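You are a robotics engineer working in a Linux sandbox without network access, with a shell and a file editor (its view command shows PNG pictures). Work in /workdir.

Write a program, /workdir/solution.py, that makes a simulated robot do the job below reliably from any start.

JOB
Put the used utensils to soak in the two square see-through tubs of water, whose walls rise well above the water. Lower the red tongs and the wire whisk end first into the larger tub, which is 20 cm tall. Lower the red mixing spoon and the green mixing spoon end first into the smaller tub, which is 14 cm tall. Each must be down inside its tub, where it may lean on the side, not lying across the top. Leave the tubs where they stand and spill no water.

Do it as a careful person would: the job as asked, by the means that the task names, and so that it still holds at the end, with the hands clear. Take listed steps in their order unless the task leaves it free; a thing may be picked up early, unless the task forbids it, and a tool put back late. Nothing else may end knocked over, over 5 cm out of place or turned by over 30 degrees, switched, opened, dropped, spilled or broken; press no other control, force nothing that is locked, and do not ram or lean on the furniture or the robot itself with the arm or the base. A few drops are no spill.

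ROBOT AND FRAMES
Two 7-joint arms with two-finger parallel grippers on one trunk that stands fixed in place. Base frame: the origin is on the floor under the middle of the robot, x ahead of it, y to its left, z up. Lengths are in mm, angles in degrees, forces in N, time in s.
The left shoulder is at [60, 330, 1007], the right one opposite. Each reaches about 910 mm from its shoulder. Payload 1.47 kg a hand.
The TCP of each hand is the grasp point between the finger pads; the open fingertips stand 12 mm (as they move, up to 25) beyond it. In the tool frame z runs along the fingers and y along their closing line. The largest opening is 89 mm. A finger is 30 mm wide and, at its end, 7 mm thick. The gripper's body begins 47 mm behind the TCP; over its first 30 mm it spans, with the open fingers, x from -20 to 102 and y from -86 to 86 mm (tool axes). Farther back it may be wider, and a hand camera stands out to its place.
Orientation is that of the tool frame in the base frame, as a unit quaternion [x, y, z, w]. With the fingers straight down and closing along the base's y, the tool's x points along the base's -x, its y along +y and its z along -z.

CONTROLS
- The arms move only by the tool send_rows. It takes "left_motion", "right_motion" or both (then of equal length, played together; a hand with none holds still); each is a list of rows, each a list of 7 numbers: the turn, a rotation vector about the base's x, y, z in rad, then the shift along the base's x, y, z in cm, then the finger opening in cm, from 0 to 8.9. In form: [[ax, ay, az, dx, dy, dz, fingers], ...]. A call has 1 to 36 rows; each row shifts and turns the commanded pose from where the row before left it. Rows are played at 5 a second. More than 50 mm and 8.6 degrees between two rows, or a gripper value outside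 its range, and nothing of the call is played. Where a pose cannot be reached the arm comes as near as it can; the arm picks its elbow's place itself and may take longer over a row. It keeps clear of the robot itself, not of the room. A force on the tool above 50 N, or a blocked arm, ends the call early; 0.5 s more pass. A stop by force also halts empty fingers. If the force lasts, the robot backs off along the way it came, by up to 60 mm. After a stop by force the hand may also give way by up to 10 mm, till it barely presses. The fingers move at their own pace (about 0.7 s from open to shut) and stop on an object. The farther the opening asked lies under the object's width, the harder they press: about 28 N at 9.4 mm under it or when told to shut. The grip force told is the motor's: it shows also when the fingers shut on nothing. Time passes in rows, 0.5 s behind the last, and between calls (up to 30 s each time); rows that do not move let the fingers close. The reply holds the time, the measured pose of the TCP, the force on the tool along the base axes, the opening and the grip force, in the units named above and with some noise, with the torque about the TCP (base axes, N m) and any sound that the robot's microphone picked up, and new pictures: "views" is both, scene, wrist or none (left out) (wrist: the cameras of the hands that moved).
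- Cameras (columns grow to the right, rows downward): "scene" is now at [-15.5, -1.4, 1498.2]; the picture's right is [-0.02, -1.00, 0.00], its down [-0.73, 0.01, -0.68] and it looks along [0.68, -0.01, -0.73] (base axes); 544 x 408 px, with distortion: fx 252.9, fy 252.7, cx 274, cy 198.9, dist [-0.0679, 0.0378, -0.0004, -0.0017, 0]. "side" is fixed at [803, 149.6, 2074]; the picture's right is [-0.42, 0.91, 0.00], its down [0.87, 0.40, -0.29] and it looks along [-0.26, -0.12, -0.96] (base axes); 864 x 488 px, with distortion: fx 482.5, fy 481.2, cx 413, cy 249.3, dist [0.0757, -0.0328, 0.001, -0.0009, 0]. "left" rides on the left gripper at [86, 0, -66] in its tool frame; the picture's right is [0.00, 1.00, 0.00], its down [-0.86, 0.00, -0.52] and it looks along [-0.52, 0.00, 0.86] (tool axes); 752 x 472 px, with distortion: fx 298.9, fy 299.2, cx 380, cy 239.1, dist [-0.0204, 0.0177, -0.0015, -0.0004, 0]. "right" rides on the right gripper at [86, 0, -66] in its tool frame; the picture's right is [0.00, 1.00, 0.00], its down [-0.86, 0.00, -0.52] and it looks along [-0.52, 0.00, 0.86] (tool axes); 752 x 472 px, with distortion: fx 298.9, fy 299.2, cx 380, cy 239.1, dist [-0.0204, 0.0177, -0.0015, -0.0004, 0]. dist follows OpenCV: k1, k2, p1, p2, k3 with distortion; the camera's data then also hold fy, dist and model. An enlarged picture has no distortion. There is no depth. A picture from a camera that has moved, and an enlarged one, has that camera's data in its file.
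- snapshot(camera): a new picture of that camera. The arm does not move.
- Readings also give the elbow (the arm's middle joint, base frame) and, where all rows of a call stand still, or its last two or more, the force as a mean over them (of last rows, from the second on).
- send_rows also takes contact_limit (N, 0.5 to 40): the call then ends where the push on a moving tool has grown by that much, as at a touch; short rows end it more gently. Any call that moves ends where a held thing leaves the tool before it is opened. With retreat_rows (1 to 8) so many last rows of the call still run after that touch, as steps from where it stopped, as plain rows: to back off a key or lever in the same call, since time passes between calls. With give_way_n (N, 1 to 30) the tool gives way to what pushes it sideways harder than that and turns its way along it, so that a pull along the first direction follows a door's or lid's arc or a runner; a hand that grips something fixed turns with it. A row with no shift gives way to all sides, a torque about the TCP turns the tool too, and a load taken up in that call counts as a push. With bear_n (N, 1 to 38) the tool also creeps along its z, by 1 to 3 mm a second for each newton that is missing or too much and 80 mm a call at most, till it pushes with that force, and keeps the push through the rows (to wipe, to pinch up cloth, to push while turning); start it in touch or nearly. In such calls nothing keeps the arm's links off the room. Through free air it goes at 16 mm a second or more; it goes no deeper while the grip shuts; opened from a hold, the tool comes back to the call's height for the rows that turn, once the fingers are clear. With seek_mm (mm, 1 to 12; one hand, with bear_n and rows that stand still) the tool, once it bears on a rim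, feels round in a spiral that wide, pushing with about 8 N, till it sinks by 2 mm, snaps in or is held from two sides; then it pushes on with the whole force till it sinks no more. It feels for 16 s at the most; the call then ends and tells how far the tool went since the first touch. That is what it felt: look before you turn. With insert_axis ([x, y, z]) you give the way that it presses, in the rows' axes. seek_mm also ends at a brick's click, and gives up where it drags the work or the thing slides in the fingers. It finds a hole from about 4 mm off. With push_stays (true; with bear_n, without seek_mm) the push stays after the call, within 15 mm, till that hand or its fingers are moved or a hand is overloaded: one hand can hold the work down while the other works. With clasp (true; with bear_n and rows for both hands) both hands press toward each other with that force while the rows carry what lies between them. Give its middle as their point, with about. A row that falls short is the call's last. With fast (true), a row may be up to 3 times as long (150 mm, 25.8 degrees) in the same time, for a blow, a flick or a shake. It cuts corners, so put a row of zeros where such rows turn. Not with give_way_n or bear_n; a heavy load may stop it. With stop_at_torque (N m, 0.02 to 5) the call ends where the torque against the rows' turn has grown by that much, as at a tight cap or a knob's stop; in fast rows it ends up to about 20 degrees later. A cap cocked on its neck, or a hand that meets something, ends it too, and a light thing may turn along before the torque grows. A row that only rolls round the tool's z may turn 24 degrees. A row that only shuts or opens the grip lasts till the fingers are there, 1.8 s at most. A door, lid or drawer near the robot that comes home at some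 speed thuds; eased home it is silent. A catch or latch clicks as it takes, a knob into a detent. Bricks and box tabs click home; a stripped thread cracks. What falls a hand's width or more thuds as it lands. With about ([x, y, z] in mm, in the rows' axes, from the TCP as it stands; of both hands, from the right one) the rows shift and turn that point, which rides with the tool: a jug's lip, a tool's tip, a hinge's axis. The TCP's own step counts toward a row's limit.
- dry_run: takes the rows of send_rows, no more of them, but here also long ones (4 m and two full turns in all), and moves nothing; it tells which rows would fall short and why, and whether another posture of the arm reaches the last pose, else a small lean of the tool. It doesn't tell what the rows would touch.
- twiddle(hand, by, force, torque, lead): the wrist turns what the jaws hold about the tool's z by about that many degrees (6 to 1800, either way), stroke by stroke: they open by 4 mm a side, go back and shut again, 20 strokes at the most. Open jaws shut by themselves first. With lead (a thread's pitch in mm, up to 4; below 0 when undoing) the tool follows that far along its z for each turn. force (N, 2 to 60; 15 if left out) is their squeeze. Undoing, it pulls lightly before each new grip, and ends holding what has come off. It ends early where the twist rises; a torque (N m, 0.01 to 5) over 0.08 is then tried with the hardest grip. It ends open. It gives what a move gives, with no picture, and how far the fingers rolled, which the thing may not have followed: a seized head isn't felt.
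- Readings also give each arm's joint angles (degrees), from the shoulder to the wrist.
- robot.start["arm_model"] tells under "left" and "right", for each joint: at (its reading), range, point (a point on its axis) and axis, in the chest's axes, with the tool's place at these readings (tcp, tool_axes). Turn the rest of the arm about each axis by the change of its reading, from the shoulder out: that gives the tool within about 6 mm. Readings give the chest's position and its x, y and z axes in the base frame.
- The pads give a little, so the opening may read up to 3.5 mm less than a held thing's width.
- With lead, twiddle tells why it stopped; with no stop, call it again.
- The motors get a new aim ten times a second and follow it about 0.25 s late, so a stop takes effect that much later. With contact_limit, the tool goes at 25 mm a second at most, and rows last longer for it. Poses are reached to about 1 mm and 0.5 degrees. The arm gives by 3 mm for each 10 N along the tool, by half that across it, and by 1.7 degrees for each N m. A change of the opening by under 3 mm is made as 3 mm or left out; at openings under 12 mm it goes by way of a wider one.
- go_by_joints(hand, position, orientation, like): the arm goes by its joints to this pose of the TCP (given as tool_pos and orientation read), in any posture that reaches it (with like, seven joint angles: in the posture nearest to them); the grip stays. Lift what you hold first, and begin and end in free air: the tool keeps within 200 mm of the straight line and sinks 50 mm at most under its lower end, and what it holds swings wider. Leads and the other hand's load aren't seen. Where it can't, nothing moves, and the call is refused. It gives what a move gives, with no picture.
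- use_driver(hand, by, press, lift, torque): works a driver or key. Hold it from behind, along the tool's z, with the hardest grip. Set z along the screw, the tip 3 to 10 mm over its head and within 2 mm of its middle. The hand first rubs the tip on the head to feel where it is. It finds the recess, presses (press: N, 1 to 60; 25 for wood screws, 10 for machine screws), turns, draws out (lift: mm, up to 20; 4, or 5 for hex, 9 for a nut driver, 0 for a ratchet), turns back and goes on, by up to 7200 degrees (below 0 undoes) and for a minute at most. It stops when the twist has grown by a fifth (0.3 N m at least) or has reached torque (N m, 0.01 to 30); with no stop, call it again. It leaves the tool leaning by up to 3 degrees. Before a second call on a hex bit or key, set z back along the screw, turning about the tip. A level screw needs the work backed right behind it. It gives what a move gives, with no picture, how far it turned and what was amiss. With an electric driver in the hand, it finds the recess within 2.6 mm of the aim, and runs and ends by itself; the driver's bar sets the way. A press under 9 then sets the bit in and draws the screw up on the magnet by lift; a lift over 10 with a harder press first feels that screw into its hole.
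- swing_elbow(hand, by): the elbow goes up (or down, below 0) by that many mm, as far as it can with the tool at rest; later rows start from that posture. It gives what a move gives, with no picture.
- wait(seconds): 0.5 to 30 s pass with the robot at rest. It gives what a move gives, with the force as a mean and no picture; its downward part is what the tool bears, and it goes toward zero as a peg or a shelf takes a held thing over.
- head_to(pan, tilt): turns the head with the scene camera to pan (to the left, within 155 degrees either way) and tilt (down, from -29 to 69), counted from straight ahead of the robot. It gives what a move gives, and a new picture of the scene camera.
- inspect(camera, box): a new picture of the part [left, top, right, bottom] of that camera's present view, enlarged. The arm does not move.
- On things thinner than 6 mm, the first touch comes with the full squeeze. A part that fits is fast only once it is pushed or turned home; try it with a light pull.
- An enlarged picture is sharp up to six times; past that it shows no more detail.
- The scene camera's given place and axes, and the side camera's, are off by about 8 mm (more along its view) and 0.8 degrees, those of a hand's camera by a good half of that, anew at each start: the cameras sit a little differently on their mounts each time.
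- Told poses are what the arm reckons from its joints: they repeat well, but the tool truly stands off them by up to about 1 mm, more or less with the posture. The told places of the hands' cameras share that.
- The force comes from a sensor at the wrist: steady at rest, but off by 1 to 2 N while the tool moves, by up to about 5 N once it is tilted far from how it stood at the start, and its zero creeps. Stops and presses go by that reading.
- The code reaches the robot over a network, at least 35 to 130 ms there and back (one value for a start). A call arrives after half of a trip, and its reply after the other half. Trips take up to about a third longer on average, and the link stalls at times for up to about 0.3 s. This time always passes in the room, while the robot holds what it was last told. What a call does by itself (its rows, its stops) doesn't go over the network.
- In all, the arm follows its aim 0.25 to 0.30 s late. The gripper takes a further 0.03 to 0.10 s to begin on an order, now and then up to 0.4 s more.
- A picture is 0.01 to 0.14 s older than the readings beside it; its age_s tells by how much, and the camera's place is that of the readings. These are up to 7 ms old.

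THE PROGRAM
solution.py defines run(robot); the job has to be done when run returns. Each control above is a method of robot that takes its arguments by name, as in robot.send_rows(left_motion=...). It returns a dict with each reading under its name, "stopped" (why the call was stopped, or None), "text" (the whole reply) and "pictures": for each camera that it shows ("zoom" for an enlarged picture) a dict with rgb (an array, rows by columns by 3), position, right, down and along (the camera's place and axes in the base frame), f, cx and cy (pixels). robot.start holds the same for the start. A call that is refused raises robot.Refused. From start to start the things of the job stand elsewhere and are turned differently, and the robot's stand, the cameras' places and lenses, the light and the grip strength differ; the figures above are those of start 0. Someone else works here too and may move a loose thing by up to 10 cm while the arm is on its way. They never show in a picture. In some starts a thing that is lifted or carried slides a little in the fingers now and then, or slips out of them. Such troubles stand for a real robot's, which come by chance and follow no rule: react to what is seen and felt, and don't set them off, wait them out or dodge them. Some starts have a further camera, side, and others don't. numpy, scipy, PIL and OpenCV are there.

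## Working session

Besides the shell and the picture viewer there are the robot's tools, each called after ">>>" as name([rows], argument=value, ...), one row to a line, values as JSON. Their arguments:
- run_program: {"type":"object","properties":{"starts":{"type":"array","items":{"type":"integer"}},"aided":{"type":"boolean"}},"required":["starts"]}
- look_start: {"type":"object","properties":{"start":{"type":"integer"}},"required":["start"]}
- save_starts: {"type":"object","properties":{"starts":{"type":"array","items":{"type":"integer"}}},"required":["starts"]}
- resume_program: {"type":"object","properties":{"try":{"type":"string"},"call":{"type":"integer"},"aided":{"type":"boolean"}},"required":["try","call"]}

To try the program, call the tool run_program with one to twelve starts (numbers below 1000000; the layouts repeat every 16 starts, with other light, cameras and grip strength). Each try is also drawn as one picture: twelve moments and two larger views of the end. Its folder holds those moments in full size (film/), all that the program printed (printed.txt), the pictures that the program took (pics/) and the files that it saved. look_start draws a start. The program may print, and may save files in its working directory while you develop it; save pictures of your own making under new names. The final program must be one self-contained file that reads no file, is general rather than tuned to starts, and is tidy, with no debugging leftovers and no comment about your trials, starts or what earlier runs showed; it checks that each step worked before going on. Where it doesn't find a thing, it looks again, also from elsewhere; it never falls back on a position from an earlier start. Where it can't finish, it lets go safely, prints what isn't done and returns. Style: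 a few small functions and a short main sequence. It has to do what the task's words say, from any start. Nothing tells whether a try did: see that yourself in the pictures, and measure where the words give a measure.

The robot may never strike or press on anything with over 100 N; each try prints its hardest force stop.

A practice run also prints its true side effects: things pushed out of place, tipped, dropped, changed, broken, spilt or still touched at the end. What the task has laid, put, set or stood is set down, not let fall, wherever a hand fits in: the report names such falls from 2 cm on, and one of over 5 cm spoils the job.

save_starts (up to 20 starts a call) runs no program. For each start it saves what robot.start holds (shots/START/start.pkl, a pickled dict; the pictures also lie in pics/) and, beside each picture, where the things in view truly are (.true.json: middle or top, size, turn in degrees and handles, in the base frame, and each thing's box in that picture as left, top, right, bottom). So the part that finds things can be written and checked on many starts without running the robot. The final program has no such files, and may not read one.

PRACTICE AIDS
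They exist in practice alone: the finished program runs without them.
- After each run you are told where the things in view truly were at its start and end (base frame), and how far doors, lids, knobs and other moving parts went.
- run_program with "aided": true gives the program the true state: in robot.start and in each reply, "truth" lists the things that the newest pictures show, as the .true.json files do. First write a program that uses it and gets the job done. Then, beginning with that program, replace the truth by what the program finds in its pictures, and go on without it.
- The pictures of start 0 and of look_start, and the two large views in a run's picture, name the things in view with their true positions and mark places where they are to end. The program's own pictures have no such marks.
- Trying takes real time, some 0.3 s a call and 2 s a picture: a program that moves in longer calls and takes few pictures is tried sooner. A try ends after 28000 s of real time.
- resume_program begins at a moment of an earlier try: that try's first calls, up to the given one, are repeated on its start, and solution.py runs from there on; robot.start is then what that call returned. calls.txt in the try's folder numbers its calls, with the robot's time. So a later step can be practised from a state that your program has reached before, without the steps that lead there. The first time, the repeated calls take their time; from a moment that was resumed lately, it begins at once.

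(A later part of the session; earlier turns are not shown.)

```bash
cd /workdir && cat src/e_move.py src/f_job.py
```

```text
# ---------------------------------------------------------------- moving

OUT_OF_REACH = "out of reach"


def call(robot, control, **arguments):
    try:
        return getattr(robot, control)(**arguments)
    except robot.Refused as refusal:
        raise Trouble(f"{control} was refused: {refusal}") from refusal


class Arm(Kinematics):
    """One arm with its hand: its readings and its moves."""

    def __init__(self, robot, side, world):
        super().__init__(robot.start, side)
        self.robot, self.side, self.world = robot, side, world
        self.opening, self.camera_error = OPEN, np.eye(4)
        self.note(robot.start)

    def note(self, reply):
        """Take over the readings of a reply; tells what stopped the call early, if anything."""
        axes = Rotation.from_quat(reply[f"{self.side}_orientation"]).as_matrix()
        self.at = pose(reply[f"{self.side}_tool_pos"], axes)
        self.joints = np.radians(reply[f"{self.side}_joint angles"])
        self.width = reply[f"{self.side}_gripper_width"]
        self.hand = placed(self.at, hand_balls(self.width))
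        self.world.solids[self.side] = np.vstack([self.links(self.joints[None])[1][0], self.hand])
        return reply.get("stopped") or (OUT_OF_REACH if OUT_OF_REACH in reply.get("text", "") else None)

    def rooms(self, joints, opening, name=None):
        """The least free room around the arm and the hand in each posture, one utensil left out."""
        tool, links = self.links(joints)
        but = [name, self.side]
        hand = placed(tool, hand_balls(opening))[:, ::2, None]
        own = norm(hand[..., :3] - links[:, None, :5, :3]) - hand[..., 3] - links[:, None, :5, 3]
        return np.min([self.world.hand_room(tool, opening, but), self.world.room(links, but).min(1),
                       bottom(links[:, 1:]) - self.world.table, own.min((1, 2)) + 20], 0)

    def send(self, steps, **options):
        """Play steps (turn in rad, shift in mm); tells what stopped them early, if anything."""
        rows = [[*step[:3], *step[3:] / 10, self.opening / 10] for step in np.array(steps, float)]
        for first in range(0, len(rows), 36):
            motion = {f"{self.side}_motion": np.array(rows[first:first + 36]).tolist()}
            if stopped := self.note(call(self.robot, "send_rows", **motion, **options)):
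                return stopped
        return None

    def follow(self, path, step=20, **options):
        """Move the tool through poses in even rows; tells what stopped it early, if anything."""
        starts = np.array([self.at, *path[:-1]])
        legs = np.c_[twist(starts, np.array(path)), (path - starts)[:, :3, 3]]
        counts = np.rint(np.maximum(norm(legs[:, :3]) * 280, norm(legs[:, 3:])) / step).astype(int).clip(1)
        return self.send(np.repeat(legs / counts[:, None], counts, 0), **options)

    def move(self, path, step=20):
        """Move the tool through poses, and make sure that it got to the last."""
        stopped = self.follow(path, step)
        if stopped or norm((self.at - path[-1])[:3, 3]) > 8 or norm(twist(self.at, path[-1])) > 0.06:
            raise Trouble(f"the {self.side} hand did not get there: {stopped or OUT_OF_REACH}")

    def nearest(self, path):
        """The index of the pose in a path that the tool is nearest to."""
        return (norm((path - self.at)[:, :3, 3]) + 200 * norm(twist(self.at, path))).argmin()

    def touch(self, poses, force):
        """Go to a first pose, and slowly on to a second, until the tool meets this force; tells whether it did."""
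        stopped = self.follow(poses[:1], 5, contact_limit=force + 0.5) or self.follow(poses[1:], 2, contact_limit=force)
        return stopped not in (None, OUT_OF_REACH)

    def fingers(self, opening):
        self.opening = opening
        self.send(np.zeros((3, 6)))

    def holds(self):
        return self.opening == 0 and self.width > 6

    def route(self, goal):
        """Postures that lead the empty hand to the goal posture through free air."""
        ends = np.array([self.joints, goal])
        least = min(20, self.rooms(ends, self.opening).min() - 4)
        floor = self.forward(ends)[0][:, 2, 3].min() - 100
        for count, spread in ((1, 0), (80, 0.3), (250, 0.6)):
            vias = ends[0] + [[0.3], [0.7]] * (goal - ends[0]) + RANDOM.normal(0, spread, (count, 1, 7))
            vias = (vias + RANDOM.normal(0, spread / 2, vias.shape)).clip(JOINT_LOW, JOINT_HIGH)
            nodes = np.concatenate([np.tile(ends[0], (count, 1, 1)), vias, np.tile(goal, (count, 1, 1))], 1)
            legs = np.diff(nodes, axis=1)
            steps = (nodes[:, :3, None] + columns(np.linspace(0.05, 0.95, 10)) * legs[:, :, None]).reshape(-1, 7)
            room = np.minimum(self.rooms(steps, self.opening), self.forward(steps)[0][:, 2, 3] - floor)
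            tight = cramped(room, 70, least).reshape(count, -1).mean(1)
            best = (6 * tight + norm(legs).sum(1) / 3).argmin()
            if tight[best] < (0.15 if spread < 0.5 else np.inf):
                return nodes[best, 1:] if spread else ends[1:]
        raise Trouble(f"there is no free way for the {self.side} arm")

    def travel(self, goal):
        """Go to a posture by the joints, in pieces short enough to keep to the route."""
        for node in self.route(goal):
            for joints in np.linspace(self.joints, node, int(np.abs(node - self.joints).max() / 1.2) + 2)[1:]:
                tool = self.forward(joints[None])[0][0]
                reply = call(self.robot, "go_by_joints", hand=self.side, position=tool[:3, 3].tolist(),
                             orientation=Rotation.from_matrix(tool[:3, :3]).as_quat().tolist(),
                             like=np.degrees(joints).tolist())
                if stopped := self.note(reply):
                    raise Trouble(f"the {self.side} arm was stopped: {stopped}")

    def park(self):
        """Go aside, out of the other arm's way, with the camera toward the middle of the table."""
        if np.abs(self.joints - PARKED).max() > 0.15:
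            self.travel(PARKED)

    def snapshot(self):
        picture = call(self.robot, "snapshot", camera=self.side)["pictures"][self.side]
        return remounted(picture, self.camera_error) | {"side": self.side, "fingers": self.hand[:FINGER_BALLS]}


# ---------------------------------------------------------------- finding things

VIEWPOINTS = [(480, 700), (660, 600), (700, 330), (520, 130), (720, -80), (680, -400), (480, -330)]
EYE_HEIGHT, GOOD_MATCH = 400, 0.42


def look_down(arms, place):
    """A picture from a hand's camera that looks straight down from as near over a place as it gets."""
    arm, idle = sorted(arms, key=lambda arm: norm(place[:2] - arm.points[0, :2]))
    idle.park()
    offsets = (RANDOM.normal(0, 1, (600, 3)) * RANDOM.uniform(0.3, 2, (600, 1))).clip((-5, -5, -1))
    eyes = (*place[:2], arm.world.table + EYE_HEIGHT) + 50 * offsets
    cameras = pose(eyes) @ turn("z", RANDOM.uniform(0, 360, len(eyes))) @ turn("x", 180) @ shift(y=50)
    joints, reached = arm.inverse(cameras @ np.linalg.inv(CAMERA))
    costs = norm(offsets) ** 2 + (off_middle(joints) ** 12).sum(1) + norm(joints - arm.joints) / 3
    costs += cramped(arm.rooms(joints, OPEN), 80, 40)
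    arm.travel(joints[draw(np.where(reached, 10 * costs, np.inf), 1)[0]])
    return arm.snapshot()


def survey(arms):
    return [look_down(arms, np.array(place)) for place in VIEWPOINTS]


def likely_places(arms, name):
    """Where to look for a thing: where it was last, then where new surveys of the table suggest."""
    world = arms[0].world
    yield from [middle_of(guise, world.poses[guise]) for guise in guises(name) if guise in world.poses]
    for _ in range(2):
        pictures = survey(arms)
        allowed = well_seen(pictures, world)
        for _ in range(3):
            place = middle_of(*recognise(name, pictures, world, allowed)[:2])
            allowed &= ~near(place, 130)
            yield place


def is_there(name, picture, world, frame, score):
    """Whether a match is good, is no better as another thing, and, for a utensil, lies outside the tubs."""
    if score < GOOD_MATCH:
        return False
    covered = footprint(name, frame)
    for rival in UTENSILS | TUBS:
        if rival not in guises(name) and cue_of(rival) == cue_of(name):
            other, other_score, _ = locate(rival, [picture], world, near(middle_of(name, frame), 110))
            if other_score > score + 0.04 and (cKDTree(footprint(rival, other)).query(covered)[0] < 10).mean() > 0.4:
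                return False
    return name in TUBS or all(norm(covered - world.poses[tub][:2, 3]).min() > TUBS[tub].foot - 15 for tub in TUBS)


def find(arms, name):
    """Look for a thing on the table and note its pose; returns the name for the way it lies, if it was found."""
    world = arms[0].world
    for place in likely_places(arms, name):
        for _ in range(3):
            picture = look_down(arms, place)
            guise, frame, score, shown = recognise(name, [picture], world, near(place, 130))
            if not is_there(guise, picture, world, frame, score):
                break
            place, last = middle_of(guise, frame), place
            if shown > 0.85 and norm(place[:2] - last[:2]) < 80:
                world.found(guise, frame)
                return guise
    print(f"no {name} to be seen on the table")
    return None


def still_there(arms, tub):
    """Whether a tub is seen where it stood, be it half hidden by a utensil in it."""
    stood = arms[0].world.poses[tub]
    frame, score, _ = refine(tub, [look_down(arms, stood[:3, 3])], stood)
    return score > 0.3 and norm((frame - stood)[:3, 3]) < 10


def get_bearings(arms):
    """Find the table, the errors of the hands' cameras, the things of the job and what else stands there."""
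    world, pictures = arms[0].world, survey(arms)
    world.set_table(table_height(pictures))
    for name in ("green spoon", "red spoon", "tongs"):
        world.poses[name] = locate(name, pictures, world, well_seen(pictures, world))[0]
    errors, height = calibrate(pictures, world)
    world.set_table(height)
    for arm in arms:
        arm.camera_error = errors[arm.side]
    pictures = [remounted(picture, errors[picture["side"]]) for picture in pictures]
    allowed = well_seen(pictures, world)
    for name in sorted(TUBS, key=lambda name: -locate(name, pictures, world, allowed)[1]):
        world.poses[name] = locate(name, pictures, world, allowed)[0]
        allowed &= ~near(world.poses[name][:3, 3], 100)
    if not all(find(arms, name) for name in TUBS):
        raise Trouble("it is not safe to work without knowing where both tubs stand")
    world.poses["whisk"] = locate("whisk", pictures, world, allowed)[0]
    for name in sum(JOB.values(), ()):
        find(arms, name)
    world.solids["clutter"] = clutter(pictures, world)


class Watch:
    """Close views of a tub and the air over it, from the head and from the hand that is idle."""

    def __init__(self, idle, name, head_view):
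        self.robot, self.world, self.name, self.tub = idle.robot, idle.world, name, UTENSILS[name].tub
        middle, self.boxes = self.world.poses[self.tub][:3, 3] + (0, 0, TUBS[self.tub].height + 30), {}
        hand_view = taken_from(self.robot.start["pictures"][idle.side], idle.at @ CAMERA)
        for camera, view in (("scene", head_view), (idle.side, hand_view)):
            size = np.array(view["rgb"].shape[1::-1])
            half = (250 * pixels_per_mm(view, middle) * size / size[1]).clip(20, size / 2)
            centre = np.clip(project(view, middle), half, size - half)
            self.boxes[camera] = np.r_[centre - half, centre + half].astype(int).tolist()
        self.before = self.pictures()

    def pictures(self):
        return [call(self.robot, "inspect", camera=camera, box=box)["pictures"]["zoom"]
                for camera, box in self.boxes.items()]

    def changes(self):
        """Views of what is new, after making sure that the tub still stands where it stood."""
        pairs = list(zip(self.pictures(), self.before))
        water = carry(self.world.poses[self.tub], template(self.tub, 8)[0])
        if max(likeness(*pair, water) for pair in pairs) < 0.25:
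            raise Trouble(f"the {self.tub} is not seen where it stood")
        return [change(*pair) for pair in pairs]

    def hold(self, plan):
        """The hold after any swing or slide in the fingers; slides within the cameras' errors don't count."""
        swing, slide = grid(np.arange(-100, 101, 2), np.arange(-80, 51, 5))
        holds = shift(-slide) @ plan.hold @ shift(z=18) @ turn("y", swing) @ shift(z=-18)
        along = np.arange(0, UTENSILS[self.name].length, 6)
        strings = placed(plan.arm.at @ np.linalg.inv(holds), columns(along, 0, *section(self.name, along)[1:]))
        beyond_fingers = ramp(along + slide[:, None] - plan.hold[0, 3], 20, 40)
        scores = np.array([matches(self.name, view, strings, beyond_fingers) for view in self.changes()])
        best = (scores.mean(0) - (swing / 400) ** 2 - (slide / 250) ** 2).argmax()
        if scores[:, best].max() < 0.2:
            raise Trouble(f"the {self.name} is not seen in the hand")
        return shift(slide[best].clip(-15, 15)) @ holds[best]

    def sees_it_soaking(self):
        """Whether the utensil stands in the tub; if so, its pose is noted."""
        frames = self.world.poses[self.tub] @ leanings(self.name, 10, np.arange(0, 180, 20))
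        strings = placed(frames, balls_of(self.name))
        scores = np.array([matches(self.name, change(*pair), strings) for pair in zip(self.pictures(), self.before)])
        best = scores.sum(0).argmax()
        if scores[:, best].mean() < 0.1:
            return False
        self.world.poses[self.name] = frames[best]
        return True


# ---------------------------------------------------------------- handling a utensil

def sees_handle(arm, name):
    """Whether the end of a utensil's handle lies where it should, as far as the hand's camera can tell."""
    _, height, radius = section(name, 10)
    end = carry(arm.world.poses[name], columns(np.c_[4:26:2], np.r_[-12:13:2], height + radius / 2))
    picture = halved(arm.snapshot())
    seen, cue = (layers([picture], cue, end).max(-1).mean() for cue in ("seen", cue_of(name)))
    return seen < 0.9 or cue > 0.2


def come_down(plan):
    """Bring the fingers down on the table beside a utensil; returns how much higher than thought the table felt."""
    arm, world = plan.arm, plan.arm.world
    tool = world.poses[plan.name] @ plan.hold
    arm.fingers(plan.opening)
    arm.travel(plan.joints)
    arm.move(rises(tool, [70]))
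    touched = arm.touch(rises(tool, (world.table_doubt + 5, -world.table_doubt - 5)), 3)
    rise = carry(arm.at, fingertips(arm.width))[:, 2].min() - world.table
    if not touched or rise > world.table_doubt:
        raise Trouble(f"the fingers did not come down on the table beside the {plan.name}")
    arm.move([shift(z=rise) @ tool])
    return rise


def pinch(plan, rise):
    """Shut the fingers on a utensil; if it is there, the table's height as felt is noted."""
    arm, name, world = plan.arm, plan.name, plan.arm.world
    if name not in world.doubted and not sees_handle(arm, name):
        world.doubted.add(name)
        raise Trouble(f"the handle of the {name} is not where it was")
    arm.fingers(0)
    if not arm.holds():
        raise Trouble(f"the fingers missed the {name}")
    world.set_table(world.table + rise)
    world.table_doubt = 7


def lay_down(plan, path):
    """Take a held utensil along a path that ends on the table, and leave it there."""
    arm, heads = plan.arm, path @ head_of(plan.name)
    lifts = 12 - 30 * path[:, 2, 0] - (heads - heads[-1])[:, 2, 3]
    tools = shift(z=lifts.clip(0)) @ path @ plan.hold
    while len(tools) and arm.follow(tools) == OUT_OF_REACH:
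        tools = tools[arm.nearest(tools) + 2:]
    if arm.holds():
        arm.follow([shift(z=-10) @ path[-1] @ plan.hold], 2, contact_limit=4)
        arm.world.poses[plan.name] = path[-1]


def lower(plan, watch):
    """Lower a held utensil into its tub until it stands on the floor, and let it go."""
    arm, name, head = plan.arm, plan.name, head_of(plan.name)
    over, shunned, blocked = plan.path[-1], [], False
    for _ in range(10):
        if not arm.holds():
            raise Trouble(f"the {name} slipped out of the hand")
        hold = watch.hold(plan)
        if blocked or norm(((arm.at @ np.linalg.inv(hold) - over) @ head)[:3, 3]) > 12:
            over, blocked = over_rim(name, plan_lowering(plan, hold, shunned)), False
            arm.move([over @ hold])
            continue
        top, depth = arm.at, TUBS[watch.tub].height + OVER_RIM
        try:
            touched = arm.touch(shift(z=np.array([30, -25]) - depth) @ top, 2)
            blocked = not touched or (top - arm.at)[2, 3] < depth - 14 - 5 * len(shunned)
            if not blocked:
                watch.changes()
                arm.fingers(plan.opening)
                arm.world.poses[name] = shift(z=-depth) @ over
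                return arm.move(retreats(arm.at))
            shunned.append(over)
        finally:
            if arm.holds():
                arm.move([top])
    raise Trouble(f"the {name} did not go down into the {watch.tub}")


def let_go(plan):
    """Open the hand and lift it clear; a utensil that is still held is first laid back where it was."""
    arm = plan.arm
    if arm.holds():
        back = plan.path[arm.nearest(plan.path @ plan.hold)::-1]
        lay_down(plan, np.array([*back, arm.world.poses[plan.name]]))
    arm.fingers(plan.opening)
    arm.follow(rises(arm.at, [np.clip(arm.world.table + 350 - arm.at[2, 3], 0, HOVER)]))


def carry_out(plan, watch):
    """Do as planned with a utensil, and end with the hand empty and clear; tells whether all went well."""
    try:
        rise = come_down(plan)
        plan = plan._replace(path=shift(z=rise) @ plan.path)
        if plan.act == "nudge":
            plan.arm.follow(shift(z=1) @ plan.path @ plan.hold, 5, contact_limit=8)
        elif plan.act == "slide":
            pinch(plan, rise)
            lay_down(plan, plan.path)
            plan.arm.fingers(plan.opening)
        else:
            pinch(plan, rise)
            plan.arm.move(plan.path @ plan.hold)
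            lower(plan, watch)
        return True
    except Trouble as trouble:
        print(trouble)
        return False
    finally:
        let_go(plan)


# ---------------------------------------------------------------- the job

def soak(arms, tub, head_view):
    """Put a tub's utensils into it one by one; returns those that were then seen in it."""
    names, soaking = JOB[tub], {}
    for attempt in range(16):
        try:
            names = [guise for name in names if (guise := find(arms, name))]
            if not names or not (still_there(arms, tub) or find(arms, tub)):
                break
            for arm in arms:
                arm.park()
            plan = choose_plan(arms, names, easy=3 + attempt / 2)
            watch = Watch(next(arm for arm in arms if arm is not plan.arm), plan.name, head_view)
            went_well = carry_out(plan, watch)
            plan.arm.park()
            soaking[plan.name] = plan.act == "soak" and watch.sees_it_soaking()
            if went_well and soaking[plan.name]:
                names.remove(plan.name)
        except Trouble as trouble:
            print(trouble)
    return [guises(name)[0] for name in soaking if soaking[name] and name not in names]


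def run(robot):
    world, done = World(), []
    arms = [Arm(robot, side, world) for side in ("left", "right")]
    try:
        head_view = call(robot, "head_to", pan=0, tilt=40)["pictures"]["scene"]
        get_bearings(arms)
        for tub in TUBS:
            done += soak(arms, tub, head_view)
    except Trouble as trouble:
        print(trouble)
    undone = [name for name in sum(JOB.values(), ()) if name not in done]
    print("Not seen in their tubs: " + ", ".join(undone) if undone else "All four utensils are soaking.")
```

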